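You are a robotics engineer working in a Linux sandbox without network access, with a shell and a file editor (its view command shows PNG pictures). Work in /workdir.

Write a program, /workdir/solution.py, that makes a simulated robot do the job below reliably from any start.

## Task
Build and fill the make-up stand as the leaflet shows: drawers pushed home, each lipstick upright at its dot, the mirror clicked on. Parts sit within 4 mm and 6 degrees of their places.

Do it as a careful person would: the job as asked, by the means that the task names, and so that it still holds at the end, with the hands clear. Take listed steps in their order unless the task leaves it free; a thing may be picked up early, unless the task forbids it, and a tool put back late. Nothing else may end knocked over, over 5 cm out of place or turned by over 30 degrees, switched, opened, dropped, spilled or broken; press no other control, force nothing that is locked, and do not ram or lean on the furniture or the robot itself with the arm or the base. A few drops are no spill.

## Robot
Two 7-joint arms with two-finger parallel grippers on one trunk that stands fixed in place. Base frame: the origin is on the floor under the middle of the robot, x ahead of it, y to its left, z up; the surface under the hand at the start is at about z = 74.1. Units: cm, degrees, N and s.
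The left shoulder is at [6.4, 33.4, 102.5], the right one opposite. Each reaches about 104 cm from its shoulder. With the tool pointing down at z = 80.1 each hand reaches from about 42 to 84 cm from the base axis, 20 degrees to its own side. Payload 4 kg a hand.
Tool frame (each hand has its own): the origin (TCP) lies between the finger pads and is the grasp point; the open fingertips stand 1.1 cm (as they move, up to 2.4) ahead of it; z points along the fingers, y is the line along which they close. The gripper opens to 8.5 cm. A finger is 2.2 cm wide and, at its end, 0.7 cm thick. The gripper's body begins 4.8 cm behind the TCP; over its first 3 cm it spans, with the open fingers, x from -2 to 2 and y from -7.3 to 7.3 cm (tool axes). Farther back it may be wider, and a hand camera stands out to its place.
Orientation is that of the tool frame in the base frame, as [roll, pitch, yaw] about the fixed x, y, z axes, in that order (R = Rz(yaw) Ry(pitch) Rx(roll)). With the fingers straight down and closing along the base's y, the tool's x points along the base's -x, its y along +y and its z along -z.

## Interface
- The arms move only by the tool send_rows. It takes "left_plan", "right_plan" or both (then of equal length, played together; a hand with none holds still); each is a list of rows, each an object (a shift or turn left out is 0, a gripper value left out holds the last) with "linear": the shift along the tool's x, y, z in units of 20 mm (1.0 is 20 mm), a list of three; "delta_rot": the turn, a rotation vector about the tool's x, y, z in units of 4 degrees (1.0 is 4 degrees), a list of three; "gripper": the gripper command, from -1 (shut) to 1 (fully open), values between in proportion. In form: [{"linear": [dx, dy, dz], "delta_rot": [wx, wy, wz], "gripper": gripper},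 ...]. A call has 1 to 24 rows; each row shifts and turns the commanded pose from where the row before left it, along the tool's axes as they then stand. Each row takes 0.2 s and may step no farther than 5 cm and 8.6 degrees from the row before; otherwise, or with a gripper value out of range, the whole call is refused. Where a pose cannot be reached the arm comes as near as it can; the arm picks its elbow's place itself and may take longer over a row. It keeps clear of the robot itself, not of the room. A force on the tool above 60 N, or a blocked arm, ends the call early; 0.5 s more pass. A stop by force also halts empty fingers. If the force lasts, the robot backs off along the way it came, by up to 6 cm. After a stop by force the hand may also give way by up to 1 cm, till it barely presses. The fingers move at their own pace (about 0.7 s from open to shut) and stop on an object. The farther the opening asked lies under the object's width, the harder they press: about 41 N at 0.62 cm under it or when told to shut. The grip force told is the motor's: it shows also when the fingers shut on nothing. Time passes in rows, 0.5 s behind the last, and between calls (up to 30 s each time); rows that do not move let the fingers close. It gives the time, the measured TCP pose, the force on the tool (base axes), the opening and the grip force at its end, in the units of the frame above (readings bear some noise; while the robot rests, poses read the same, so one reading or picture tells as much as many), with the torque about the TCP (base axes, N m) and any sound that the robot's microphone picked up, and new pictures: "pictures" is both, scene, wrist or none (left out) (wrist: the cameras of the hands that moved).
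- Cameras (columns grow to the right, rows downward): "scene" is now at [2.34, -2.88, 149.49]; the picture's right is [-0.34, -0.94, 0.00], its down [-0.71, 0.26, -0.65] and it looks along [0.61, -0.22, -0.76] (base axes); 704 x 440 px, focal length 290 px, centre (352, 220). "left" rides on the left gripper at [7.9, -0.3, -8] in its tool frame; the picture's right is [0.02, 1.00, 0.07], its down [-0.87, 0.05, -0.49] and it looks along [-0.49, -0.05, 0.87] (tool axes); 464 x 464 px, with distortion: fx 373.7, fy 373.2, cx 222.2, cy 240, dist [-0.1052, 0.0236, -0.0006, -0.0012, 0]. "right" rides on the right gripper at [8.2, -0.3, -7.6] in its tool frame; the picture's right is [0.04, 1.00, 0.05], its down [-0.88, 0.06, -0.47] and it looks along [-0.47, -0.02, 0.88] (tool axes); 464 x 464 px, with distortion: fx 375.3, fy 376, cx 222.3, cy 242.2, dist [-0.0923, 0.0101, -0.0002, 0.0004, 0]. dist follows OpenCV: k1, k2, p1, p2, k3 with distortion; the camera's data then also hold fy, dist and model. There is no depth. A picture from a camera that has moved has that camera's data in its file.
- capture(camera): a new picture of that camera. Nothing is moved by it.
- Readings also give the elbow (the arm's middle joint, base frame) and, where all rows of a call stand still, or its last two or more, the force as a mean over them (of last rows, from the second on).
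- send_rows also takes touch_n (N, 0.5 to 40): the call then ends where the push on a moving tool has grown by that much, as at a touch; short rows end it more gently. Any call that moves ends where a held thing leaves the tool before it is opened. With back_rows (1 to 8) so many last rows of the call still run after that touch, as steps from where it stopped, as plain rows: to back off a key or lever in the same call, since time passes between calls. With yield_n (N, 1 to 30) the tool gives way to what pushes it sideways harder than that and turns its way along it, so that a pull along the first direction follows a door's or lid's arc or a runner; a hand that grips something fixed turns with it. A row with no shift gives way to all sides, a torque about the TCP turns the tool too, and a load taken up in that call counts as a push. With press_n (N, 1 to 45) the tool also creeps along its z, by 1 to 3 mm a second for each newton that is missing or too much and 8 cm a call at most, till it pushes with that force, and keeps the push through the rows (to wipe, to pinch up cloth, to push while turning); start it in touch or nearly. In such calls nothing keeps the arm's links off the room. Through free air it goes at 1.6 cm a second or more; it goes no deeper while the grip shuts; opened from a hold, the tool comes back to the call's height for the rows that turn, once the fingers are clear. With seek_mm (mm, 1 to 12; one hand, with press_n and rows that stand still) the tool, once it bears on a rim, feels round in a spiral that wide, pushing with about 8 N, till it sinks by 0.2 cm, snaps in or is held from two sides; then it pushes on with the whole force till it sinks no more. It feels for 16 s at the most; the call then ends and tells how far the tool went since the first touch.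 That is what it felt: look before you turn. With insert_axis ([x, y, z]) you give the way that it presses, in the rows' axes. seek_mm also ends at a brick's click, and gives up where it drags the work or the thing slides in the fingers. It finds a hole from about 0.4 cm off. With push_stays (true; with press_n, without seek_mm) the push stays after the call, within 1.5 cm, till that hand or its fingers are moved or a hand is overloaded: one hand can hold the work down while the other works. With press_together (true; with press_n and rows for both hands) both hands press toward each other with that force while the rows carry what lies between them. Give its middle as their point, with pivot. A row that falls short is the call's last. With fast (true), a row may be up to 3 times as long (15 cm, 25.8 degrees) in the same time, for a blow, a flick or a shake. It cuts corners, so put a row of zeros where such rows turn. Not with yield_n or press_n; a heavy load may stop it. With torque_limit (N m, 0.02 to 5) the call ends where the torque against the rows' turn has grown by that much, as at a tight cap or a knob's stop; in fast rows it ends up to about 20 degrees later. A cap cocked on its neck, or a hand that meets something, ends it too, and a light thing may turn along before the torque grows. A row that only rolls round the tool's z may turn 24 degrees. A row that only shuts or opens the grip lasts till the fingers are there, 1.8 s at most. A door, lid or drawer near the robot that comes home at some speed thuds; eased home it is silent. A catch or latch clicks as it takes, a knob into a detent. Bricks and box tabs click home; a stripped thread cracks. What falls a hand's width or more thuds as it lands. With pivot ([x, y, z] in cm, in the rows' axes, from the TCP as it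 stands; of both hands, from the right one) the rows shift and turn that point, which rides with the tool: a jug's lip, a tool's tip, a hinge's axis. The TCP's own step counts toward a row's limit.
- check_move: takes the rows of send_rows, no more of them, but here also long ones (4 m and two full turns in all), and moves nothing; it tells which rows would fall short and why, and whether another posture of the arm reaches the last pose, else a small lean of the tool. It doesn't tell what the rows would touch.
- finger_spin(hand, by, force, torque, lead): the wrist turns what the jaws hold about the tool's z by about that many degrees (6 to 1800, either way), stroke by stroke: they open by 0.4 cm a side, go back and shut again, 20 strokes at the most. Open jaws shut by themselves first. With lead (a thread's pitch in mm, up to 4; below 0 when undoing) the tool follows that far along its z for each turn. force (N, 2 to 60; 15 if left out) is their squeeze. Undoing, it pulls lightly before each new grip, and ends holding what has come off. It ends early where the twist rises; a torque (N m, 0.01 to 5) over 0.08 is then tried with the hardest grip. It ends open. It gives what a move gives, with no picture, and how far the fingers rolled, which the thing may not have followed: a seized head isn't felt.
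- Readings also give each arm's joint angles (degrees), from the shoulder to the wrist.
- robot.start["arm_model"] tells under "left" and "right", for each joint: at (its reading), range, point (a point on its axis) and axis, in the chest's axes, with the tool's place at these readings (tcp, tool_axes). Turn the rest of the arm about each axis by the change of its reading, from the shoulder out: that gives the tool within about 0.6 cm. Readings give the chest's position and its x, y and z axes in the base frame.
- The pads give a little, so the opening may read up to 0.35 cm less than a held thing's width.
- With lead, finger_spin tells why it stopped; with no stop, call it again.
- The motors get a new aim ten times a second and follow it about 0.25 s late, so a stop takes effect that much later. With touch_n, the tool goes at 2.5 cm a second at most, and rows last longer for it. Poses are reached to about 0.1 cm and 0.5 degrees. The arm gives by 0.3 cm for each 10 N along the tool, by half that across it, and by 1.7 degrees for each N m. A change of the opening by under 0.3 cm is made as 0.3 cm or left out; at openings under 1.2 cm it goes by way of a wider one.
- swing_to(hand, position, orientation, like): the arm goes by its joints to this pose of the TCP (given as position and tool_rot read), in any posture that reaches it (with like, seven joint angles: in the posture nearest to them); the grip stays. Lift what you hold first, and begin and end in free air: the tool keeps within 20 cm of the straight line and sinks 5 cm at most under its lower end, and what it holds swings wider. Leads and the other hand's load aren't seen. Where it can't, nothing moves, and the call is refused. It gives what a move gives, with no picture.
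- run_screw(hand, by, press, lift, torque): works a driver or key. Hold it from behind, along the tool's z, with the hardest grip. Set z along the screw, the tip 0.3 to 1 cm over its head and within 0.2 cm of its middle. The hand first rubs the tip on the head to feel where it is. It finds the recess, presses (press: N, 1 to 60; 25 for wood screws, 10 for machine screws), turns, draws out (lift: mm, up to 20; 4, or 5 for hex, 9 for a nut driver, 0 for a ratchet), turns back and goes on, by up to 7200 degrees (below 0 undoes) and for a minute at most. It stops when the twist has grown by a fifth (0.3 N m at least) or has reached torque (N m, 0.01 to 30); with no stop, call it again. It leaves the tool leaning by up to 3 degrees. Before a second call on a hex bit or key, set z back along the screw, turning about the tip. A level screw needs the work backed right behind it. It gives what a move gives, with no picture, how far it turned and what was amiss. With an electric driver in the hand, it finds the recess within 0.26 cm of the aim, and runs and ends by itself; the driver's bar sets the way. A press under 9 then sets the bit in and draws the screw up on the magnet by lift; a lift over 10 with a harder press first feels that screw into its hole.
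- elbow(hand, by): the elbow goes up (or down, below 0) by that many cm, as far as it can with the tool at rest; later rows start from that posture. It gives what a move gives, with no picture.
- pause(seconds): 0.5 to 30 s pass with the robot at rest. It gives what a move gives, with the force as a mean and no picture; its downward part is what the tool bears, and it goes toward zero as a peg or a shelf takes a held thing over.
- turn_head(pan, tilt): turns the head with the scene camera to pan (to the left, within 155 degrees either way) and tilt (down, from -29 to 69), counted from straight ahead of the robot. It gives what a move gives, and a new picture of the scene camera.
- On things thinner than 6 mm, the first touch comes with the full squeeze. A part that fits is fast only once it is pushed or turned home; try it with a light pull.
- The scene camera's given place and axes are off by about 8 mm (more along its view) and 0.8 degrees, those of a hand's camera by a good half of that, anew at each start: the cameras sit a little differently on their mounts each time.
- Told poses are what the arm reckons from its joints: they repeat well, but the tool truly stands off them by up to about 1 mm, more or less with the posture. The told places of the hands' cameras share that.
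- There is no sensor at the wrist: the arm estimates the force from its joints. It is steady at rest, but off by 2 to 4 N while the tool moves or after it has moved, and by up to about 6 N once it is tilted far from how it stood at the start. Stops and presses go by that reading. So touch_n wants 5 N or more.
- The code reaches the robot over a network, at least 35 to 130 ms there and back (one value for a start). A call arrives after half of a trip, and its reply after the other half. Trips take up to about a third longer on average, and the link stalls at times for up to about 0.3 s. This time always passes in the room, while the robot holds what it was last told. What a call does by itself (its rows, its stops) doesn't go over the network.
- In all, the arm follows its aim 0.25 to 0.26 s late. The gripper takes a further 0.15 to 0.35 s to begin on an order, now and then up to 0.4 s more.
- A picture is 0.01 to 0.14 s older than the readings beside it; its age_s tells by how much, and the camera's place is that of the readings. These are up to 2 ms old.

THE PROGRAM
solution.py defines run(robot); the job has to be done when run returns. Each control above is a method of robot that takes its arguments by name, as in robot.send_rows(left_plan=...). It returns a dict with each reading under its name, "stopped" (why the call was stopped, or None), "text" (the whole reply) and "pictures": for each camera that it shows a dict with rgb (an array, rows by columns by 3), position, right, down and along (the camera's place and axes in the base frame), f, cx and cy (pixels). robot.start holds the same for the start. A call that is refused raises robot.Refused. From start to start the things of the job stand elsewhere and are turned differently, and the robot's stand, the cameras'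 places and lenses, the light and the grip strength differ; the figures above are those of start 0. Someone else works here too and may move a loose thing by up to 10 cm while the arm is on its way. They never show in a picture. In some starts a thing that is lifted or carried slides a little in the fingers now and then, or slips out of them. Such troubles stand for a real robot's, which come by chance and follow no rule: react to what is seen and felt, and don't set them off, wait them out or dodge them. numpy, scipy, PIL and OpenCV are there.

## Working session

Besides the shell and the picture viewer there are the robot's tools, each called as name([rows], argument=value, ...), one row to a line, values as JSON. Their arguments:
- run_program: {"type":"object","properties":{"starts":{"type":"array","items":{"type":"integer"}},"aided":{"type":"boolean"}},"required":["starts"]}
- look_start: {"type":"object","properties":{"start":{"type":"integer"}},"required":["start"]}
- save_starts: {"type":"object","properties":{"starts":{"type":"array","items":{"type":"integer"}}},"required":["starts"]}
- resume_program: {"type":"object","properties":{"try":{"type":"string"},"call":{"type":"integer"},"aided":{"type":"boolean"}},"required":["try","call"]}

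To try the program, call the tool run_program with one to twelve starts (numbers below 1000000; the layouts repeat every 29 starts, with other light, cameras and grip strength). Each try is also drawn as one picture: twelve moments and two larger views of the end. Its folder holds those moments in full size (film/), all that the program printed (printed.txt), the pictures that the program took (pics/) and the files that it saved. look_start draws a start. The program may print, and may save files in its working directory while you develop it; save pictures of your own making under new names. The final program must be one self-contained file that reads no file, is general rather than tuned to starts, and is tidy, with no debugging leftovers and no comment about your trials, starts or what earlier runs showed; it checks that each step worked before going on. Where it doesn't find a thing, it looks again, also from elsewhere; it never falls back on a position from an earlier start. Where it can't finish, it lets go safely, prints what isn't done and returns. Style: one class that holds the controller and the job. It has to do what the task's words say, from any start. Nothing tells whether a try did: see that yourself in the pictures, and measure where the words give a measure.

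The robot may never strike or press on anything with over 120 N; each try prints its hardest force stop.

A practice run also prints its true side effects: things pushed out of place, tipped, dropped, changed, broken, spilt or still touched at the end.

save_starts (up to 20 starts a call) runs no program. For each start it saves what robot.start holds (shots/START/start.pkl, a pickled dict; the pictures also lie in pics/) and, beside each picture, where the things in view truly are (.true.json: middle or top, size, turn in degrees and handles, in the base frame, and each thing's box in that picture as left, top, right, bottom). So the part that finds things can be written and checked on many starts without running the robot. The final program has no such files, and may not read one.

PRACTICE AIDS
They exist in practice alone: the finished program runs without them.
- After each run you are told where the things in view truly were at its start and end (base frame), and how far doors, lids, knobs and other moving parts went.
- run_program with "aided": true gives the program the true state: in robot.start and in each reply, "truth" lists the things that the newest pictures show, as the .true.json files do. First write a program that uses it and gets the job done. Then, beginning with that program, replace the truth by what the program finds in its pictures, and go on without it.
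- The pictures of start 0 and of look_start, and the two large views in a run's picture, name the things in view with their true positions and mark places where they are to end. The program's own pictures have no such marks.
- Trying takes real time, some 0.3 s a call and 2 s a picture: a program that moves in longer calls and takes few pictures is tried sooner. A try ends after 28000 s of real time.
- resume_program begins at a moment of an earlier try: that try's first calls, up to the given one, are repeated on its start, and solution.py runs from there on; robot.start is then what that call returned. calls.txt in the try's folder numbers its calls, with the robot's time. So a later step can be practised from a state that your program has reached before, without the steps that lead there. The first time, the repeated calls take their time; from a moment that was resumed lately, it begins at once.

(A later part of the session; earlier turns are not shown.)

run_program(starts=[79,63,80,89,36,37,40,41])

```text
start 79: the program ran to its end; ended at 1209 s after 742 calls; force stops 0; side effects: none; picture: runs/040_start79/film.png
truly, at the start (base frame, cm): make-up stand base middle [68.8, 8.9, 75.5], turned 15.0 degrees; upright panel middle [61.4, 47.0, 78.8], turned 93.0 degrees; upright panel middle [60.4, 41.5, 78.8], turned 93.0 degrees; upright panel middle [62.7, 39.3, 78.8], turned 93.0 degrees; white back panel middle [61.3, 50.9, 78.4], turned -177.0 degrees; pink drawer middle [50.3, 26.8, 77.5], turned 4.0 degrees; pink drawer middle [70.5, 25.2, 77.5], turned -78.0 degrees; top deck middle [95.2, -8.3, 76.6], turned 98.0 degrees; ruby lipstick middle [73.1, -16.4, 78.3], turned 141.0 degrees; rose lipstick middle [81.2, -24.2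, 78.3], turned -144.0 degrees; coral lipstick middle [85.0, -27.5, 78.3], turned 164.0 degrees; plum lipstick middle [82.2, -38.5, 78.3], turned 6.0 degrees; cocoa lipstick middle [68.1, -15.6, 78.3], turned -55.0 degrees; onyx lipstick middle [64.5, -11.9, 78.3], turned -85.0 degrees; black powder brush middle [60.1, -15.9, 81.7], turned -160.0 degrees; teal shadow brush middle [60.5, -20.2, 80.9], turned -64.0 degrees
truly, at the end (base frame, cm): make-up stand base middle [56.9, 5.9, 75.5], turned -58.0 degrees; upright panel middle [51.0, 15.8, 79.0], turned -59.0 degrees; upright panel middle [57.0, 6.0, 79.0], turned -58.0 degrees; upright panel middle [63.0, -3.8, 79.0], turned -58.0 degrees; white back panel middle [62.3, 9.2, 78.5], turned 122.0 degrees; pink drawer middle [53.3, 10.4, 78.8], turned -58.0 degrees; pink drawer middle [59.3, 0.6, 78.8], turned -58.0 degrees; top deck middle [57.3, 6.2, 83.6], turned -59.0 degrees; ruby lipstick middle [52.5, 13.5, 86.6], turned -173.0 degrees; rose lipstick middle [54.4, 10.5, 86.6], turned -67.0 degrees; coral lipstick middle [56.2, 7.5, 86.6], turned -90.0 degrees; plum lipstick middle [58.0, 4.6, 86.6], turned -23.0 degrees; cocoa lipstick middle [59.9, 1.5, 86.6], turned 6.0 degrees; onyx lipstick middle [61.7, -1.5, 86.6], turned -98.0 degrees; black powder brush middle [66.4, 0.4, 89.2], turned -12.0 degrees; teal shadow brush middle [58.5, 13.3, 88.4], turned -92.0 degrees
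The stand is built and filled.
calls 742 real 1436

start 63: the program ran to its end; ended at 1136 s after 710 calls; force stops 0; side effects: none; picture: runs/040_start63/film.png
truly, at the start (base frame, cm): make-up stand base middle [64.5, 7.7, 74.6], turned -163.0 degrees; upright panel middle [59.2, 48.0, 77.9], turned 64.0 degrees; upright panel middle [58.4, 44.0, 77.9], turned 64.0 degrees; upright panel middle [56.7, 40.6, 77.9], turned 64.0 degrees; white back panel middle [61.8, 51.0, 77.5], turned -26.0 degrees; pink drawer middle [50.2, 23.8, 76.6], turned -41.0 degrees; pink drawer middle [70.0, 32.8, 76.6], turned -52.0 degrees; top deck middle [93.9, -7.4, 75.7], turned -88.0 degrees; ruby lipstick middle [80.3, -30.5, 77.4], turned -38.0 degrees; rose lipstick middle [64.8, -2.4, 77.4], turned 43.0 degrees; coral lipstick middle [77.9, -24.2, 77.4], turned 69.0 degrees; plum lipstick middle [68.8, -12.1, 77.4], turned 77.0 degrees; cocoa lipstick middle [59.5, -11.4, 77.4], turned 161.0 degrees; onyx lipstick middle [66.7, -22.1, 77.4], turned 56.0 degrees; black powder brush middle [55.0, -19.7, 80.8], turned 14.0 degrees; teal shadow brush middle [61.7, -37.9, 80.0], turned -161.0 degrees
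truly, at the end (base frame, cm): make-up stand base middle [58.7, 7.6, 74.6], turned -119.0 degrees; upright panel middle [64.4, 17.5, 78.1], turned 61.0 degrees; upright panel middle [53.2, -2.4, 78.1], turned 61.0 degrees; pink drawer middle [60.8, 12.9, 78.0], turned -119.0 degrees; pink drawer middle [55.3, 2.9, 78.0], turned -119.0 degrees; top deck middle [59.1, 7.4, 82.7], turned -119.0 degrees; ruby lipstick middle [63.1, 15.2, 85.6], turned -8.0 degrees; rose lipstick middle [61.4, 12.0, 85.6], turned 134.0 degrees; coral lipstick middle [59.7, 9.1, 85.6], turned 115.0 degrees; plum lipstick middle [58.0, 6.0, 85.6], turned 78.0 degrees; cocoa lipstick middle [56.3, 2.9, 85.6], turned 177.0 degrees; onyx lipstick middle [54.6, -0.1, 85.6], turned 42.0 degrees; black powder brush middle [67.9, 13.5, 88.3], turned -91.0 degrees; teal shadow brush middle [60.5, 0.4, 87.5], turned -130.0 degrees; teal shadow brush middle [65.8, 9.9, 87.5], turned 93.0 degrees; black powder brush middle [58.4, -3.3, 88.3], turned -72.0 degrees
The stand is built and filled.
calls 710 real 1324

start 80: the program ran to its end; ended at 1326 s after 806 calls; force stops 0; side effects: none; picture: runs/040_start80/film.png
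truly, at the start (base frame, cm): make-up stand base middle [57.9, -9.9, 74.2], turned -30.0 degrees; upright panel middle [66.7, 33.9, 77.5], turned 81.0 degrees; upright panel middle [66.5, 27.9, 77.5], turned 82.0 degrees; upright panel middle [65.9, 24.0, 77.5], turned 82.0 degrees; white back panel middle [66.6, 36.0, 77.1], turned 172.0 degrees; pink drawer middle [58.8, 8.3, 76.2], turned -88.0 degrees; pink drawer middle [74.0, 7.2, 76.2], turned 170.0 degrees; top deck middle [71.6, -38.0, 75.3], turned 159.0 degrees; ruby lipstick middle [52.2, -41.9, 77.1], turned 173.0 degrees; rose lipstick middle [52.9, -24.6, 77.1], turned -117.0 degrees; coral lipstick middle [54.0, -33.5, 77.1], turned -134.0 degrees; plum lipstick middle [49.9, -50.1, 77.1], turned -165.0 degrees; cocoa lipstick middle [49.9, -27.9, 77.1], turned -44.0 degrees; onyx lipstick middle [70.9, -53.7, 77.1], turned 174.0 degrees; black powder brush middle [42.1, -31.1, 80.5], turned 49.0 degrees; teal shadow brush middle [42.4, -35.5, 79.7], turned -105.0 degrees
truly, at the end (base frame, cm): make-up stand base middle [49.2, -4.0, 74.2], turned -88.0 degrees; upright panel middle [49.3, -4.0, 77.8], turned -88.0 degrees; upright panel middle [49.0, 7.7, 77.8], turned -89.0 degrees; upright panel middle [49.7, -15.7, 77.8], turned 92.0 degrees; white back panel middle [55.7, -3.8, 77.3], turned 92.0 degrees; pink drawer middle [48.3, 1.8, 77.6], turned -88.0 degrees; pink drawer middle [48.7, -10.0, 77.6], turned -88.0 degrees; top deck middle [49.7, -4.0, 82.5], turned -88.0 degrees; ruby lipstick middle [49.1, 5.0, 85.5], turned -126.0 degrees; rose lipstick middle [49.2, 1.3, 85.5], turned -86.0 degrees; coral lipstick middle [49.4, -2.3, 85.5], turned -103.0 degrees; plum lipstick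 middle [49.5, -5.8, 85.5], turned -104.0 degrees; cocoa lipstick middle [49.6, -9.4, 85.5], turned -29.0 degrees; onyx lipstick middle [49.7, -13.0, 85.5], turned -124.0 degrees; black powder brush middle [54.8, -13.8, 88.2], turned -54.0 degrees; teal shadow brush middle [54.6, -9.4, 87.4], turned -147.0 degrees
Mishap: the fingers met something on their way to the upright.
The stand is built and filled.
calls 806 real 1518

start 89: the program ran to its end; ended at 1292 s after 785 calls; force stops 0; side effects: none; picture: runs/040_start89/film.png
truly, at the start (base frame, cm): make-up stand base middle [64.9, 18.9, 74.8], turned -78.0 degrees; upright panel middle [58.9, 63.1, 78.1], turned 136.0 degrees; upright panel middle [63.3, 59.7, 78.1], turned 135.0 degrees; upright panel middle [65.5, 58.9, 78.1], turned 136.0 degrees; white back panel middle [57.7, 65.2, 77.7], turned -135.0 degrees; pink drawer middle [45.2, 29.3, 76.8], turned -168.0 degrees; pink drawer middle [66.6, 42.2, 76.8], turned 101.0 degrees; top deck middle [85.3, -8.7, 75.9], turned -178.0 degrees; ruby lipstick middle [61.4, -8.5, 77.7], turned -128.0 degrees; rose lipstick middle [57.6, -25.6, 77.7], turned 74.0 degrees; coral lipstick middle [70.4, -21.4, 77.7], turned 24.0 degrees; plum lipstick middle [66.2, 3.3, 77.7], turned -41.0 degrees; cocoa lipstick middle [63.3, -15.7, 77.7], turned -98.0 degrees; onyx lipstick middle [65.4, -7.2, 77.7], turned -97.0 degrees; black powder brush middle [48.5, -0.1, 81.1], turned 77.0 degrees; teal shadow brush middle [49.3, -4.4, 80.3], turned -79.0 degrees
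truly, at the end (base frame, cm): make-up stand base middle [62.3, 18.8, 74.8], turned -92.0 degrees; upright panel middle [62.7, 30.4, 78.3], turned 88.0 degrees; upright panel middle [62.1, 7.2, 78.3], turned 89.0 degrees; upright panel middle [62.4, 18.8, 78.3], turned 89.0 degrees; pink drawer middle [61.4, 13.0, 78.2], turned -92.0 degrees; pink drawer middle [61.7, 24.6, 78.2], turned -92.0 degrees; top deck middle [62.8, 18.8, 83.0], turned -92.0 degrees; ruby lipstick middle [62.8, 27.6, 86.0], turned -54.0 degrees; rose lipstick middle [62.7, 24.0, 86.0], turned -169.0 degrees; coral lipstick middle [62.7, 20.6, 86.0], turned -7.0 degrees; plum lipstick middle [62.5, 17.0, 86.0], turned -12.0 degrees; cocoa lipstick middle [62.3, 13.6, 86.0], turned -115.0 degrees; onyx lipstick middle [62.3, 10.0, 86.0], turned -83.0 degrees; black powder brush middle [67.8, 28.4, 88.6], turned 75.0 degrees; teal shadow brush middle [67.4, 13.1, 87.8], turned 23.0 degrees; teal shadow brush middle [67.7, 24.1, 87.8], turned -139.0 degrees
Mishap: the fingers met something on their way to the upright.
The stand is built and filled.
calls 785 real 1450

start 36: the program ran to its end; ended at 1480 s after 984 calls; force stops 0; side effects: none; picture: runs/040_start36/film.png
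truly, at the start (base frame, cm): make-up stand base middle [70.4, 16.2, 74.9], turned 101.0 degrees; upright panel middle [50.9, 52.9, 78.2], turned 118.0 degrees; upright panel middle [52.7, 49.5, 78.2], turned 118.0 degrees; upright panel middle [54.5, 46.1, 78.2], turned 118.0 degrees; white back panel middle [47.0, 57.9, 77.4], turned -157.0 degrees; pink drawer middle [50.5, 22.3, 76.9], turned 18.0 degrees; pink drawer middle [63.5, 35.5, 76.9], turned -74.0 degrees; top deck middle [77.4, -12.9, 76.1], turned 121.0 degrees; ruby lipstick middle [54.8, -13.7, 77.8], turned -156.0 degrees; rose lipstick middle [58.6, 0.7, 77.8], turned -40.0 degrees; coral lipstick middle [59.4, -4.5, 77.8], turned -15.0 degrees; plum lipstick middle [63.4, -16.4, 77.8], turned 57.0 degrees; cocoa lipstick middle [58.7, -22.4, 77.8], turned -151.0 degrees; onyx lipstick middle [56.0, -7.0, 77.8], turned 70.0 degrees; black powder brush middle [47.1, -3.3, 81.1], turned 165.0 degrees; teal shadow brush middle [52.3, -21.9, 80.4], turned -164.0 degrees
truly, at the end (base frame, cm): make-up stand base middle [55.5, 10.1, 74.9], turned 114.0 degrees; upright panel middle [55.4, 10.1, 78.4], turned 115.0 degrees; upright panel middle [60.1, -0.4, 78.4], turned 114.0 degrees; upright panel middle [50.7, 20.5, 78.4], turned 115.0 degrees; white back panel middle [49.7, 7.5, 78.0], turned 114.0 degrees; pink drawer middle [58.5, 5.1, 78.3], turned 114.0 degrees; pink drawer middle [53.8, 15.6, 78.3], turned 114.0 degrees; top deck middle [55.0, 9.9, 83.0], turned 114.0 degrees; ruby lipstick middle [58.9, 2.1, 86.0], turned -56.0 degrees; rose lipstick middle [57.5, 5.3, 86.0], turned -30.0 degrees; coral lipstick middle [56.0, 8.4, 86.0], turned -21.0 degrees; plum lipstick middle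 [54.5, 11.5, 86.0], turned 35.0 degrees; cocoa lipstick middle [53.1, 14.7, 86.0], turned -128.0 degrees; onyx lipstick middle [51.7, 18.0, 86.0], turned 109.0 degrees; black powder brush middle [46.8, 16.8, 88.6], turned -170.0 degrees; teal shadow brush middle [48.5, 12.9, 87.8], turned -109.0 degrees
Mishap: the deck does not go in.
Mishap: the deck does not go in.
Mishap: the deck does not go in.
The stand is built and filled.
calls 984 real 1783

start 37: the program ran to its end; ended at 1219 s after 754 calls; force stops 0; side effects: none; picture: runs/040_start37/film.png
truly, at the start (base frame, cm): make-up stand base middle [69.6, 9.0, 73.8], turned 169.0 degrees; upright panel middle [70.6, 49.7, 77.0], turned 127.0 degrees; upright panel middle [71.9, 47.7, 77.0], turned 129.0 degrees; upright panel middle [74.3, 44.7, 77.0], turned 129.0 degrees; white back panel middle [67.1, 53.6, 76.6], turned 39.0 degrees; pink drawer middle [58.0, 30.8, 75.8], turned -91.0 degrees; pink drawer middle [75.5, 29.4, 75.8], turned 99.0 degrees; top deck middle [79.9, -25.2, 74.9], turned 70.0 degrees; ruby lipstick middle [66.4, -10.1, 76.6], turned -128.0 degrees; rose lipstick middle [58.1, -45.1, 76.6], turned -158.0 degrees; coral lipstick middle [56.8, -25.8, 76.6], turned 105.0 degrees; plum lipstick middle [57.2, -31.3, 76.6], turned -93.0 degrees; cocoa lipstick middle [57.8, -8.1, 76.6], turned -133.0 degrees; onyx lipstick middle [73.2, -7.2, 76.6], turned 63.0 degrees; black powder brush middle [48.2, -7.8, 79.9], turned 155.0 degrees; teal shadow brush middle [48.4, -12.1, 79.1], turned 62.0 degrees
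truly, at the end (base frame, cm): make-up stand base middle [57.7, 3.0, 73.8], turned -176.0 degrees; upright panel middle [68.9, 3.8, 77.2], turned 5.0 degrees; upright panel middle [57.7, 2.9, 77.2], turned 5.0 degrees; upright panel middle [46.5, 2.1, 77.2], turned 5.0 degrees; pink drawer middle [51.9, 3.2, 77.1], turned -175.0 degrees; pink drawer middle [63.2, 4.1, 77.1], turned -176.0 degrees; top deck middle [57.7, 2.6, 81.7], turned -176.0 degrees; ruby lipstick middle [66.2, 3.6, 84.6], turned -123.0 degrees; rose lipstick middle [62.8, 3.3, 84.6], turned -140.0 degrees; coral lipstick middle [59.3, 3.1, 84.6], turned 124.0 degrees; plum lipstick middle [56.0, 2.8, 84.6], turned -88.0 degrees; cocoa lipstick middle [52.6, 2.4, 84.6], turned -143.0 degrees; onyx lipstick middle [49.2, 2.3, 84.6], turned 83.0 degrees; black powder brush middle [67.6, -1.3, 87.2], turned 160.0 degrees; teal shadow brush middle [52.8, -2.4, 86.5], turned 65.0 degrees; teal shadow brush middle [63.4, -1.6, 86.5], turned 64.0 degrees
Mishap: the upright may have left its slot.
The stand is built and filled.
calls 754 real 1423

start 40: the program ran to its end; ended at 1738 s after 1069 calls; force stops 0; side effects: none; picture: runs/040_start40/film.png
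truly, at the start (base frame, cm): make-up stand base middle [69.9, 13.7, 75.5], turned 115.0 degrees; upright panel middle [56.8, 53.6, 78.7], turned 66.0 degrees; upright panel middle [54.0, 50.7, 78.7], turned 64.0 degrees; upright panel middle [53.6, 48.2, 78.7], turned 66.0 degrees; white back panel middle [58.3, 58.6, 78.3], turned 156.0 degrees; pink drawer middle [47.9, 20.8, 77.4], turned 176.0 degrees; pink drawer middle [69.3, 36.5, 77.4], turned -58.0 degrees; top deck middle [83.1, -26.6, 76.6], turned 61.0 degrees; ruby lipstick middle [62.3, -35.3, 78.2], turned -91.0 degrees; rose lipstick middle [58.9, -22.4, 78.2], turned -180.0 degrees; coral lipstick middle [58.7, -13.1, 78.2], turned 8.0 degrees; plum lipstick middle [63.5, -24.4, 78.2], turned -144.0 degrees; cocoa lipstick middle [68.4, -6.6, 78.2], turned -48.0 degrees; onyx lipstick middle [55.0, 3.0, 78.2], turned 162.0 degrees; black powder brush middle [53.5, -15.5, 81.6], turned 61.0 degrees; teal shadow brush middle [53.3, -19.8, 80.8], turned -149.0 degrees
truly, at the end (base frame, cm): make-up stand base middle [55.5, 3.3, 75.5], turned 131.0 degrees; upright panel middle [48.0, 11.7, 78.9], turned 132.0 degrees; upright panel middle [62.9, -5.1, 78.9], turned -48.0 degrees; upright panel middle [55.5, 3.3, 78.9], turned -48.0 degrees; white back panel middle [50.8, -0.8, 78.4], turned 131.0 degrees; pink drawer middle [59.8, -0.4, 78.8], turned 132.0 degrees; pink drawer middle [52.4, 8.0, 78.8], turned 131.0 degrees; top deck middle [55.2, 3.0, 83.4], turned 132.0 degrees; ruby lipstick middle [61.1, -3.2, 86.3], turned -64.0 degrees; rose lipstick middle [58.8, -0.6, 86.3], turned -62.0 degrees; coral lipstick middle [56.5, 2.0, 86.3], turned 95.0 degrees; plum lipstick middle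 [54.2, 4.5, 86.3], turned -118.0 degrees; cocoa lipstick middle [52.0, 7.1, 86.3], turned -36.0 degrees; onyx lipstick middle [49.8, 9.6, 86.3], turned 159.0 degrees; black powder brush middle [45.5, 7.1, 88.9], turned 73.0 degrees; teal shadow brush middle [48.2, 3.9, 88.1], turned -152.0 degrees
Mishap: the upright may have left its slot.
Mishap: the powder brush is not where it was.
The stand is built and filled.
calls 1069 real 2104

start 41: the program ran to its end; ended at 1500 s after 972 calls; force stops 0; side effects: none; picture: runs/040_start41/film.png
truly, at the start (base frame, cm): make-up stand base middle [74.8, -17.2, 74.8], turned -41.0 degrees; upright panel middle [72.8, 25.4, 78.1], turned 90.0 degrees; upright panel middle [72.8, 21.5, 78.1], turned 90.0 degrees; upright panel middle [72.8, 17.6, 78.1], turned 90.0 degrees; white back panel middle [72.9, 29.4, 77.7], turned 180.0 degrees; pink drawer middle [62.4, 5.2, 76.8], turned 68.0 degrees; pink drawer middle [82.2, 0.1, 76.8], turned -102.0 degrees; top deck middle [85.7, -44.5, 75.9], turned -179.0 degrees; ruby lipstick middle [62.0, -39.6, 77.6], turned 7.0 degrees; rose lipstick middle [54.3, -25.8, 77.6], turned -60.0 degrees; coral lipstick middle [59.2, -45.9, 77.6], turned 130.0 degrees; plum lipstick middle [79.0, -65.1, 77.6], turned 111.0 degrees; cocoa lipstick middle [66.1, -53.9, 77.6], turned -11.0 degrees; onyx lipstick middle [73.9, -59.9, 77.6], turned -135.0 degrees; black powder brush middle [55.1, -36.7, 81.1], turned -37.0 degrees; teal shadow brush middle [54.3, -41.1, 80.3], turned 163.0 degrees
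truly, at the end (base frame, cm): make-up stand base middle [59.5, -16.1, 74.8], turned -95.0 degrees; upright panel middle [60.6, -4.6, 78.3], turned 85.0 degrees; upright panel middle [59.6, -16.1, 78.3], turned 85.0 degrees; upright panel middle [58.5, -27.6, 78.3], turned 85.0 degrees; white back panel middle [65.9, -16.7, 77.8], turned 85.0 degrees; pink drawer middle [59.3, -10.3, 78.2], turned -95.0 degrees; pink drawer middle [58.3, -21.7, 78.2], turned -95.0 degrees; top deck middle [59.9, -16.1, 83.0], turned -95.0 degrees; ruby lipstick middle [60.5, -7.2, 86.0], turned -27.0 degrees; rose lipstick middle [60.1, -10.8, 86.0], turned -64.0 degrees; coral lipstick middle [59.8, -14.4, 86.0], turned 66.0 degrees; plum lipstick middle [59.4, -17.8, 86.0], turned 47.0 degrees; cocoa lipstick middle [59.1, -21.3, 86.0], turned 14.0 degrees; onyx lipstick middle [58.9, -24.8, 86.0], turned -80.0 degrees; black powder brush middle [65.5, -6.8, 88.6], turned -87.0 degrees; teal shadow brush middle [64.1, -22.0, 87.8], turned 173.0 degrees
Mishap: there is no free way for the left arm.
Mishap: the upright may have left its slot.
Mishap: the mirror does not sit right.
The stand is built and filled.
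calls 972 real 1672
```

```bash
cd /workdir && ls runs | tail -20 && grep FINAL runs/040*/log.txt | cut -c1-250
```

```text
038_start35
038_start39
038_start44
038_start53
039_start30
039_start33
039_start34
039_start38
039_start50
039_start51
039_start60
039_start68
040_start36
040_start37
040_start40
040_start41
040_start63
040_start79
040_start80
040_start89
runs/040_start36/log.txt:978 1777s FINAL upri 0.05 1 upri 0.04 1 upri 0.04 0 back 0.06 0 deck 0.11 0 draw 0.10 1 draw 0.24 1 rose 0.03 1 coco 0.06 1 plum 0.11 0 ruby 0.03 1 onyx 0.06 1 cora 0.09 1 shad 0.11 1 shad 0.06 1 powd 0.06 1 powd 0.05 0 post 
runs/040_start37/log.txt:748 1417s FINAL upri 0.07 0 upri 0.07 0 upri 0.06 0 back 0.07 0 deck 0.04 0 draw 0.14 0 draw 0.19 1 cora 0.10 0 coco 0.07 0 ruby 0.06 1 plum 0.01 1 rose 0.10 0 onyx 0.04 1 shad 0.07 1 shad 0.09 0 powd 0.05 1 powd 0.07 0 post 
runs/040_start40/log.txt:1063 2098s FINAL upri 0.06 0 upri 0.06 0 upri 0.06 0 back 0.32 0 deck 0.06 0 draw 0.13 2 draw 0.26 1 plum 0.06 2 ruby 0.07 1 onyx 0.02 1 rose 0.06 1 coco 0.04 1 cora 0.04 1 shad 0.10 0 shad 0.13 1 powd 0.06 0 powd 0.07 0 post
runs/040_start41/log.txt:967 1667s FINAL upri 0.03 1 upri 0.06 1 upri 0.08 0 back 0.11 0 deck 0.02 0 draw 0.14 1 draw 0.18 1 coco 0.06 1 rose 0.02 1 ruby 0.08 1 cora 0.07 1 onyx 0.07 1 plum 0.06 1 shad 0.12 0 shad 0.13 0 powd 0.03 0 powd 0.07 0 post 
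runs/040_start63/log.txt:705 1319s FINAL upri 0.08 1 upri 0.08 0 upri 0.03 1 back 0.07 0 deck 0.12 0 draw 0.17 1 draw 0.12 1 coco 0.04 0 onyx 0.09 1 plum 0.03 0 cora 0.09 1 ruby 0.04 0 rose 0.12 0 shad 0.07 0 shad 0.11 0 powd 0.04 1 powd 0.05 0 post 
runs/040_start79/log.txt:736 1430s FINAL upri 0.10 1 upri 0.02 1 upri 0.05 0 back 0.11 1 deck 0.12 0 draw 0.17 0 draw 0.13 1 onyx 0.13 1 ruby 0.07 1 coco 0.17 1 plum 0.04 1 rose 0.04 1 cora 0.02 1 shad 0.10 1 shad 0.10 1 powd 0.05 1 powd 0.04 0 post 
runs/040_start80/log.txt:801 1512s FINAL upri 0.04 1 upri 0.02 1 upri 0.09 1 back 0.09 1 deck 0.17 0 draw 0.15 1 draw 0.15 1 cora 0.06 0 coco 0.09 0 ruby 0.04 1 rose 0.15 0 plum 0.10 1 onyx 0.02 1 shad 0.09 0 shad 0.09 0 powd 0.08 0 powd 0.10 0 post 
runs/040_start89/log.txt:779 1444s FINAL upri 0.07 1 upri 0.05 0 upri 0.06 0 back 0.06 1 deck 0.12 0 draw 0.11 1 draw 0.12 0 ruby 0.07 1 onyx 0.04 1 plum 0.10 1 coco 0.03 1 rose 0.09 1 cora 0.04 1 shad 0.12 0 shad 0.11 1 powd 0.10 0 powd 0.04 0 post 
```

```bash
cd /workdir && cat mis.sh lg.sh; wc -l src/*; ./mis.sh 040_start36 14 4 | cut -c1-220 | head -120
```

```text
#!/bin/bash
# usage: mis.sh run [before] [after]
W=${W:-190} ./lg.sh $1 0 99999 | awk '!($2=="still" && $(NF-7)>.55)' | grep -v 'POINT' | grep -B${2:-3} -A${3:-3} 'MISHAP' | sed 's/work>advance>//; s/carry_out>//'
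#!/bin/bash
# usage: lg.sh run from to [all]
f=/workdir/runs/$1/log.txt
awk -v a=$2 -v b=$3 '($1>=a && $1<=b) || /^[A-Z][a-zA-Z]*Error/' $f | if [ -z "$4" ]; then grep -v '   \. \|look_at\|s plan '; else cat; fi | cut -d' ' -f1,3- | cut -c1-${W:-170}
   208 src/a_geo.py
   153 src/b_shape.py
   173 src/c_parts.py
   217 src/d_edge.py
   167 src/e_find.py
   215 src/f_move.py
   225 src/g_see.py
    74 src/h_hold.py
   121 src/i_plan.py
   241 src/j_put.py
   160 src/k_room.py
   291 src/m_job.py
    28 src/t_mot.py
    86 src/z_log.py
  2359 total
206 CHOSEN back panel left [-2.5 0 5.5] 0 1.43 3.00 left [-2.5 0 5.5] 0 2.71 3.00 meet None cost 4.14
211 measure back panel 0.93 [-0.01 0 0 0.08 -0.09 -0.05]
223 measure back panel 0.88 [0.01 0.01 0.06 0.04 -0.02 0.02] base 0.66 [-0.04 0 -0.03 -0.05 -0.03 0.09] [0 -0.03 0 -0.05 -0.08 0.04]
228 short back panel 0.02
230 measure back panel 0.80 [-0.08 0 -0.07 0.01 0.12 -0.01] base 0.68 [0.05 0.03 -0.02 0.04 -0.01 0.02] [-0.01 -0.05 -0.01 0.01 -0.03 0]
234 measure back panel 0.81 [0.08 -0.19 0.14 -1.77 0.07 0.05] base 0.72 [-0.03 -0.04 0.05 0.04 -0.02 -0.04] [0 -0.02 -0.01 -0.02 -0.04 -0.03]
234 PLACED back panel [-0.01 0.09 -0.05 1.82 -0.02 0.24]
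234 CHOSEN deck right [0 5.2 2.7] -5 3.53 4.70 right [0 5.2 2.7] -5 2.69 4.70 meet None cost 6.23
240 measure deck 0.71 [0 -0.01 0.01 -0.09 -0.03 -0.01]
245 measure deck 0.45 [0.02 -0.03 -0.47 0.62 -0.12 -0.01]
257 measure deck 0.33 [0.01 0.55 -1.06 15.49 -0.61 0.01] base 0.62 [-0.04 0.09 0 -0.02 0.01 0.02] [-0.01 -0.01 0 -0.04 -0.05 0.03]
259 measure deck 0.34 [-0.05 0.64 -1.12 15.92 -0.61 -0.06] base 0.61 [0.02 0.04 -0.01 -0.02 0.02 -0.04] [-0.03 -0.02 -0.01 -0.01 -0.07 0.01]
261 measure deck 0.43 [-0.02 1.35 -2.47 20.97 -0.29 0.01] base 0.76 [-0.1 -0.08 0.01 -0.05 0.04 0.11] [-0.04 0.01 0.07 -0.01 0.04 0.09]
263 measure deck 0.25 [0.01 0.26 -2.83 -9.16 -0.39 -0.06] base 0.65 [0.23 0.02 -0.06 0.02 0.05 -0.21] [0 -0.1 -0.01 0.17 -0.03 0.01]
263 MISHAP the deck does not go in insert
293 measure base 0.74 [0.02 0.09 -0.08 -0.45 0.1 -0.18] [0.02 0.04 0.04 -0.01 0.17 0.07] [0 0.02 -0.02 0.13 0.06 -0.08] [0 0.02 -0.02 0.12 0.06 -0.08]
301 measure cocoa lipstick 0.73 [0.05 0.04 -0.03 -0.24 -0.17 0] [-0.02 0.02 0 -0.02 -0.05 0]
308 measure shadow brush 0.86 [0 -0.03 -0.04 -0.12 0.09 0] [0.01 0.02 0 -0.03 0.01 0]
309 measure deck 0.29 [0.01 0.08 -0.12 11.23 0.32 0.16]
321 measure deck 0.31 [0.05 0.21 -0.38 12.38 -0.37 0.05] base 0.57 [-0.05 -0.07 0.03 0.02 -0.02 0.3] [-0.01 0 0.04 0.01 0.03 0]
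323 measure deck 0.35 [-0.02 0.49 -2.33 2.61 -0.46 0.03] base 0.66 [0.32 -0.06 -0.04 0.04 0.02 -0.14] [0.01 -0.14 -0.06 0.22 0.04 0.04]
325 measure deck 0.33 [-0.01 0.72 -1.3 16.17 0.18 0.06] base 0.63 [-0.31 0.11 0.05 -0.01 -0.02 0.23] [-0.04 0.01 0 -0.01 -0.03 0.03]
327 measure deck 0.31 [0 0.48 -2.13 2.48 -0.31 0.05] base 0.64 [0.16 -0.09 0 0.03 0 -0.18] [0.01 -0.05 -0.03 0.1 0.03 0.03]
327 MISHAP the deck does not go in insert
357 measure base 0.76 [-0.01 0.12 -0.06 -0.23 0.07 -0.09] [0.05 0.03 0 -0.02 0.16 0.01] [0 -0.02 -0.03 0.13 0 -0.08] [-0.01 -0.02 -0.04 0.13 0 -0.07]
364 measure cocoa lipstick 0.73 [0.01 0.02 0.01 0.06 -0.02 0] [-0.03 0.01 0 -0.01 -0.05 0]
371 measure shadow brush 0.87 [0 -0.04 0 -0.14 0 0] [-0.01 0 0 0 -0.01 0]
372 measure deck 0.27 [-0.01 0.02 -0.05 10.66 0.04 0.12]
384 measure deck 0.30 [0.03 0.21 -0.43 12.39 -0.27 0.15] base 0.61 [-0.03 -0.09 0.03 -0.01 -0.01 0.13] [0.03 0 0.03 0.01 0.02 0.01]
386 measure deck 0.31 [0.02 0.46 -2.4 1.8 -0.52 0.03] base 0.68 [0.24 -0.04 -0.06 0.01 0.04 -0.09] [0.03 -0.11 -0.05 0.21 0.03 0]
388 measure deck 0.32 [0.05 0.45 -2.49 0.9 -0.32 0.05] base 0.69 [-0.1 0.02 -0.03 0 0.02 0.06] [0.01 -0.1 0.02 0.18 0.04 0.01]
390 measure deck 0.32 [0 0.47 -2.41 1.89 -0.18 0.09] base 0.70 [-0.03 -0.02 -0.01 -0.01 0.01 -0.01] [0.04 -0.09 0.01 0.18 0.02 0]
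390 MISHAP the deck does not go in insert
420 measure base 0.77 [-0.01 0.12 -0.02 -0.1 -0.07 -0.05] [0.06 0.05 0.02 0.02 0.14 0.05] [0 -0.03 -0.05 0.09 -0.02 -0.08] [0 -0.03 -0.04 0.09 -0.02 -0.08]
427 measure cocoa lipstick 0.74 [0 -0.02 -0.02 -0.03 -0.14 0] [-0.02 0 -0.01 0.01 -0.04 0]
434 measure shadow brush 0.84 [-0.03 0.02 0.01 -0.05 0.11 0] [0.01 0.01 0 -0.01 0.02 0]
446 measure deck 0.40 [-0.01 0.55 -1.55 7.83 -0.04 0.11] [-0.07 0.02 -0.04 -0.03 -0.12 -0.03]
```

```bash
cd /workdir && cat src/h_hold.py src/j_put.py
```

```text
    # ------------------------------------------------------------ measuring

    def measure(self, views, items, spreads, riders=()):
        """Fits things to close views, as the first view's arm reckons, and returns the support of each.
        The riders are fixed to the last thing, and help to place it if it is the base."""
        carrier = items[-1]
        seats = [inverse(carrier.pose) @ rider.pose for rider in riders]

        def edges_of(item):
            for rider, seat in zip(riders, seats):
                rider.pose = carrier.pose @ seat
            helpers = sightings(views, riders if item is self.base else (), self.things)
            return sightings(views, [item], self.things) + [riding(seen, item) for seen in helpers]

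        free = [(item, self.spread(item, spread), item.pose) for item, spread in zip(items, spreads)]
        for item, spread, _ in free:
            search(edges_of(item), item, spread, lambda seen: leverage(seen, placed(seen.subject, seen.view)))
        errors = [(view.error, ARM_ERROR, pose()) for view in views[1:]]
        for tolerances in ((3, 2, 1.5), (1.2, 1, .8, .8)):
            adjust(sum(map(edges_of, items), []), free + errors, tolerances)
        shares = [support(edges_of(item))[0] for item in items]
        log('measure', *[w for (i, _, p), s in zip(free, shares) for w in (i.name, s, difference(p, i.pose))], *[difference(pose(), v.error.pose) for v in views[1:]])  #D
        log_fit(self, items[0].name.split()[0], views, items)  #D
        return shares

    def best_guess(self, views, item, guesses, spread):
        """Puts a thing at the guess that the views bear out best; the first has the benefit of the doubt."""
        trials, others = [], excluding(self.things, [item])
        for guess in guesses:
            item.pose = guess
            if not trials or not self.overlaps(item, others):
                result = fit(item, views, self.spread(item, spread), others)
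                trials.append((result.support * result.amount / (result.amount + 8) + .04 * (not trials), item.pose))
        item.pose = max(trials, key=lambda trial: trial[0])[1]

    def landmark(self):
        """The part by which the whole stand is placed: the deck once it is on, else the base."""
        return [part for part in self.stand if part.name in ('base', 'deck')][-1]

    def measure_at_stand(self, views, items, spreads, doubt=1):
        """Measures things together with the stand, and returns the support of each."""
        landmark, before = self.landmark(), [part.pose for part in self.stand + items]
        riders, spread = excluding(self.stand, items + [landmark]), [.2 * doubt, .2 * doubt, .05, .1, .1, .8 * doubt]
        *shares, share = self.measure(views, items + [landmark], spreads + [spread], riders)
        if share < SURE - .05:
            for part, frame in zip(self.stand + items, before):
                part.pose = frame
            raise RuntimeError('the stand is not where it was')
        for panel in riders if landmark is self.base and self.plan and not self.plan.failures else ():
            share, amount = support(sightings(views, [panel], self.things))
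            if share < .38 and amount > 25:
                raise RuntimeError(f'the {panel.name} may have left its slot')
        return shares

    def shift_stand(self, change):
        for part in self.stand:
            part.pose = change @ part.pose

    def both_views(self, hand, part, up_to=(99, 99, 99)):
        """A picture of a part, up to these limits, by the hand that works on it, and one from the side by the other hand."""
        tool = self.tool(hand)
        points = apply(self.where(part), spread_out(part.shape.skin[(part.shape.skin < up_to).all(1)], 60))
        own_ray = unit(points.mean(0) - (tool @ self.mounts[hand].told)[:3, 3])
        across = (self.where(part) if part.name == 'drawer' else tool)[:3, 1]

        def dislike(rays):
            return 14 * (1 - abs(rays @ across)) + 20 * (rays @ own_ray) ** 2

        views = [self.picture(hand)] + self.look_at(points, 20 + part.shape.radius, dislike, [OTHER[hand]])
        if not self.held(hand) and support(sightings(views, [part], self.things))[1] < 4 * part.shape.radius:
            log('SECOND LOOK', support(sightings(views, [part], self.things))[1])  #D
            views += self.look_at(points, 20 + part.shape.radius, lambda rays: 0, [hand])
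        return views

    # ------------------------------------------------------------ taking and putting

    def approach(self, part, hold):
        """Brings a hand before a part and takes a close look; tells whether the part lies about as the hold supposes."""
        def poise():
            self.set_opening(hand, hold.opening)
            self.travel(hand, goal @ shift(z=-STAND_OFF), [goal, shift(z=8) @ goal])
            return [self.picture(hand)]

        hand, before = hold.hand, part.pose
        goal, upward = self.where(part) @ hold.turned @ hold.grip.frame, abs(self.where(part)[2, :3])
        spread = np.r_[.25, .25, .25, 2, 2, 2] if part.hand else np.r_[.2 - .16 * upward, .3 + 2 * upward]
        views = poise()
        if part.name == 'post' and not part.hand and upward[2] > .9:  # from afar, it doesn't show how it is turned
            self.best_guess(views, part, [before @ turn(Z, wrapped(angle, 90)) for angle in range(0, 90, 9)], spread)
        elif part.shape.radius > 6 and not part.sunk and not excluding([part], self.loose()):  # shifted lengthwise, it looks alike
            guesses = [before] + [before @ pose(axis * way) for axis in np.eye(3)[upward < .1] for way in np.arange(-10.5, 11)]
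            self.best_guess(views, part, guesses, spread)
            if apart(before, part.pose)[0] > .8:
                from_aside = self.look_round(apply(before, part.shape.centre), 25 + part.shape.radius, 3)
                views = poise() + from_aside
                self.best_guess(views, part, guesses, spread)
        if self.measure(views, [part], [spread])[0] < SURE - .1 * (self.kinds[part.name].symmetry > 2):
            part.pose = before
            raise RuntimeError(f'the {part.name} is not where it was')
        distance, angle = apart(before, part.pose)
        return distance < .8 and angle < 8

    def grasp(self, part, hold):
        """Closes a hand on the part that it has approached."""
        hand, frame = hold.hand, hold.grip.frame
        part.pose = part.pose @ hold.turned
        goal = self.where(part) @ frame
        lead = self.steer(hand, goal @ shift(z=-4.2), 2 * Z, (hold.opening - hold.grip.width) / 7)
        if self.move(hand, goal @ lead, touch_n=9) and apart(self.tool(hand), goal)[0] > .5:
            self.move(hand, goal @ shift(z=-STAND_OFF))
            raise RuntimeError(f'the fingers met something on their way to the {part.name}')
        self.set_opening(hand, 0)
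        if abs(self.opening(hand) + .1 - hold.grip.width) > .35 or self.opening(hand) < .06:
            self.let_go(hand, hold.opening)
            raise RuntimeError(f'the fingers did not close on the {part.name}')
        sliding = difference(frame, inverse(self.where(part)) @ self.tool(hand)) * [1, 0, 1, 0, 1, 0]
        part.pose, part.hand, part.grip = inverse(nudged(frame, sliding)), hand, hold.grip

    def lift(self, part):
        """Lifts a grasped part. In a hole it is twisted to and fro on its way up, so that its holder doesn't come along.
        At full stretch the arm may be too weak for it; then it is drawn nearer until it rises."""
        hand, start, foot = part.hand, self.aims[part.hand], pose(self.where(part)[:3, 3])
        twists = [foot @ shift(z=rise) @ turn(Z, 4 * np.sin(21 * rise)) @ inverse(foot) @ start
                  for rise in np.arange(0, 1.15 * part.sunk + .01, .05)]
        top, nearer = shift(z=part.sunk + 3) @ start, pose(1.5 * unit((shoulder(hand) - start[:3, 3]) * [1, 1, 0]))
        self.play({hand: twists + straight([twists[-1], top], .5)}, touch_n=40)
        part.sunk = 0.
        for _ in range(8):
            if self.tool(hand)[2, 3] < top[2, 3] - .6 and self.room(hand, nearer @ top, self.obstacles()) > .5:
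                top = nearer @ top
                self.move(hand, top, step=.5, touch_n=40)
        log_drop(self, part)  #D
        self.check_held(part)

    def fetch(self, plan):
        """Gets a part into the hand that is to put it down."""
        part, hand = plan.part, plan.take.hand
        if not part.hand:
            self.grasp(part, plan.take)
            self.lift(part)
        if part.hand != plan.put.hand:
            self.check_sag(part)
            self.travel(hand, plan.meeting.offered @ inverse(part.pose))
            self.measure(self.both_views(hand, part), [part], [self.in_hand_spread(part)])
            self.approach(part, plan.meeting)
            self.grasp(part, plan.meeting)
            self.let_go(hand, plan.take.grip.width + 1.2)
            self.check_held(part)
        self.check_sag(part)
        if hand != part.hand:
            self.park(hand)

    def check_sag(self, part):
        """Measures how a heavy part hangs in the hand."""
        before = part.pose
        if part.name in ('deck', 'drawer') and self.measure([self.picture(part.hand)], [part], [self.in_hand_spread(part)])[0] < SURE:
            part.pose = before

    def check_held(self, part):
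        if self.opening(part.hand) < .06:
            raise RuntimeError(f'the {part.name} has slipped out of the fingers')

    def let_go(self, hand, opening):
        self.set_opening(hand, opening)
        for part in self.held(hand):
            part.pose, part.hand = self.where(part), None
        self.move(hand, self.aims[hand] @ shift(z=-STAND_OFF), step=1.2)

    def steer(self, hand, goal, tip, tolerance=.05):
        """Moves to a pose and takes out the arm's lag until a point on the tool is in place; returns the aim's lead."""
        lead = pose()
        for _ in range(4):
            self.move(hand, goal @ lead, step=.7)
            miss = difference(self.tool(hand), goal)
            if norm((apply(goal, tip) - apply(self.tool(hand), tip)) * [1, 1, .5]) < tolerance and norm(miss[3:]) < 7 * tolerance:
                break
            lead = nudged(lead, .7 * miss)
        return lead

    def lower(self, part, end, depth, force=14):
        """Lowers a held part into a seat of that depth; returns how far it stops short."""
        hand, goal = part.hand, end @ inverse(part.pose)
        lead = self.steer(hand, shift(z=depth + .3) @ goal, part.pose[:3, 3])
        self.move(hand, shift(z=-.06) @ goal @ lead, step=.22, touch_n=force)
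        return self.where(part)[2, 3] - end[2, 3]

    def in_hand_spread(self, part, doubt=1):
        """How far a part may have slid and turned between the pads."""
        closing = part.grip.closing
        return np.r_[.06 + .35 * doubt * (1 - closing), .6 + 3 * doubt * closing]

    def sight(self, part, doubt):
        """Measures a held part against the stand, and the mirror also against its post; tells whether it was made out."""
        self.check_held(part)
        items, spreads, before = [part], [self.in_hand_spread(part, doubt)], part.pose
        if part.name == 'mirror':
            items, spreads = items + [part.place.host.part], spreads + [[.08, .08, .05, 1, 1, 1.5]]
        seen = self.measure_at_stand(self.both_views(part.hand, part, (99, 99, 3.5)), items, spreads, doubt)[0] > SURE
        part.pose = part.pose if seen else before
        return seen

    def insert(self, part, put):
        """Lowers a held part into its seat in the stand."""
        hand, depth = part.hand, self.kinds[part.name].depth * self.scale
        goal = seat_of(part.place) @ put.turned @ inverse(part.pose)
        above = depth + 1.5 + .25 * part.shape.high[:2].max()  # the ends of a long part may hang lower than is known
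        hover = pose(above * Z + .9 * (part.name == 'back panel') * self.base.pose[:3, 1])
        self.travel(hand, hover @ goal, [goal, goal @ shift(z=-STAND_OFF)])
        for doubt in (1, 2, 3, 2):
            if self.sight(part, doubt):
                end = seat_of(part.place) @ put.turned
                if self.lower(part, end, depth) > .3:
                    self.play({hand: [self.aims[hand]] * 2}, press_n=12, seek_mm=4, insert_axis=(-goal[2, :3]).tolist())
                self.check_held(part)
                short = self.where(part)[2, 3] - end[2, 3]
                log('short', part.name, short)  #D
                if short < .3 and (depth > TAB * self.scale or not self.sight(part, 1) or self.seated(part)):
                    return
                self.move(hand, shift(z=above - short) @ self.aims[hand], step=.8)
                self.aims[hand] = self.tool(hand)
        raise RuntimeError(f'the {part.name} does not go in')

    def clicked(self):
        return 'snap' in self.heard or 'click' in self.heard

    def click_on(self, mirror):
        """Presses the held mirror straight down on its pin, harder and harder, until it is heard to click."""
        hand, start, pressed = mirror.hand, self.tool(mirror.hand), np.zeros(3)
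        while not self.clicked() and self.state[hand + '_wrist_force'][2] < 45 and pressed[2] > -7:
            step = (start - self.tool(hand))[:3, 3] * [1, 1, 0] - .35 * Z
            self.move(hand, pose(step) @ self.aims[hand], step=.2)
            pressed += step
        log('press', difference(seat_of(mirror.place), self.where(mirror)), self.state[hand + '_wrist_force'], self.heard)  #D
        sunk = start[2, 3] - self.tool(hand)[2, 3]
        self.move(hand, pose((3 * (not self.clicked()) - sunk) * Z - pressed) @ self.aims[hand], step=.4)
        if not self.clicked():
            raise RuntimeError('the mirror does not click')

    def slide_in(self, drawer, put):
        """Rests the rear of a held drawer on the base and leads it into its bay, one corner after the other, and on as far
        as the hand has room."""
        hand, last, rear = drawer.hand, RELEASES[put.place], shift(y=drawer.shape.high[1])

        def tool_at(out, aside=0., yaw=0., rise=0.):
            slant = rear @ turn(Z, yaw) @ turn(X, -.8) @ inverse(rear)
            return seat_of(drawer.place) @ shift(aside, -out * self.scale, rise) @ slant @ inverse(drawer.pose)

        self.travel(hand, tool_at(DRAWN_OUT, rise=.6), [tool_at(last)])
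        for doubt, side in ((1, 1), (2, -1), (3, 1), (2, -1)):
            if not self.sight(drawer, doubt):
                continue
            self.move(hand, tool_at(ON_LEDGE, rise=.5), step=.5, touch_n=7)
            lead = self.steer(hand, tool_at(ON_LEDGE), (drawer.pose @ rear)[:3, 3], .1)
            entry = (AT_MOUTH + .8, -.3, 5), (AT_MOUTH, -.3, 5), (AT_MOUTH, .3, 5), (AT_MOUTH - .5, .3, 0), (AT_MOUTH - 1, 0, 0)
            self.move(hand, *[tool_at(out, side * aside, side * yaw) @ lead for out, aside, yaw in entry], step=.25, touch_n=15)
            with contextlib.suppress(RuntimeError):
                if self.sight(drawer, 3) and self.misplacement(drawer)[1] > (.4 - AT_MOUTH) * self.scale:
                    self.move(hand, tool_at(last) @ lead, step=.5, touch_n=10)
                    log('slid', difference(seat_of(drawer.place), self.where(drawer)))  #D
                    if self.misplacement(drawer)[1] > -RELEASES[-1] - .7:
                        return
            log('CAUGHT', difference(seat_of(drawer.place), self.where(drawer)))  #D
            self.move(hand, tool_at(ON_LEDGE) @ lead, tool_at(DRAWN_OUT, rise=.6), step=.5, touch_n=15)
        raise RuntimeError('the drawer does not go in')

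    def plan_push(self, drawer):
        """The hand and the pose of its shut fingers, in the drawer's frame, with which to push on the knob."""
        points, options = self.obstacles([drawer]), []
        ends = np.array([seat_of(drawer.place), drawer.pose @ shift(y=-1.5), drawer.pose @ shift(0, -1.5, 4)])
        for push in self.pushes:
            free = self.clearance(hand_shape(0.), ends @ push.frame, points, 1.5)
            options += [(2 * self.strain(hand, ends @ push.frame).max() + push.cost + 2.5 / free, hand, push.frame)
                        for hand in SIDES if free > .25]
        cost, hand, frame = min(options, key=lambda option: option[0], default=(np.inf, None, None))
        if cost == np.inf:
            raise RuntimeError('no hand reaches the knob')
        return hand, frame

    def push_home(self, drawer):
        """Pushes on a drawer's knob with shut fingers until the drawer meets the back panel."""
        def poise(*later):
            self.set_opening(hand, 0)
            self.travel(hand, drawer.pose @ shift(0, -1.5, 4) @ frame, later)

        hand, frame = self.plan_push(drawer)
        poise(seat_of(drawer.place) @ frame)
        self.look_over(drawer, hand)
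        poise()
        if not self.move(hand, drawer.pose @ shift(y=-1.2) @ frame, touch_n=9):
            home = seat_of(drawer.place)
            self.move(hand, home @ shift(y=.12) @ frame, step=.35, touch_n=7)
            drawer.pose = home @ shift(y=min(difference(home, self.tool(hand) @ inverse(frame))[1], 0))
            self.move(hand, drawer.pose @ shift(y=-1.5) @ frame, step=.7)
        self.move(hand, shift(z=6) @ self.aims[hand])
        self.look_over(drawer, hand)
        if not self.seated(drawer):
            raise RuntimeError('the drawer is not home')

    def look_over(self, part, hand):
        """Measures a part that has been let go in the stand."""
        views = self.both_views(hand, part, (99, -5 if part.name == 'drawer' else 99, 99))
        if self.measure_at_stand(views, [part], [IN_STAND])[0] < SURE:
            raise RuntimeError(f'the {part.name} is not in its place')
        log('PLACED', part.name, self.misplacement(part))  #D

    def misplacement(self, part):
        """The step from where a part's middle belongs to where it is."""
        seat, middle = seat_of(part.place), pose(part.shape.centre)
        nearest = min(self.where(part) @ self.kinds[part.name].turns, key=lambda frame: apart(frame, seat)[1])
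        return self.spread(part, difference(seat @ middle, nearest @ middle))

    def seated(self, part):
        step = self.misplacement(part)
        return norm(np.r_[step[:2], max(step[2], 0)]) < .36 and step[2] > -.6 and norm(step[3:]) < 5
```

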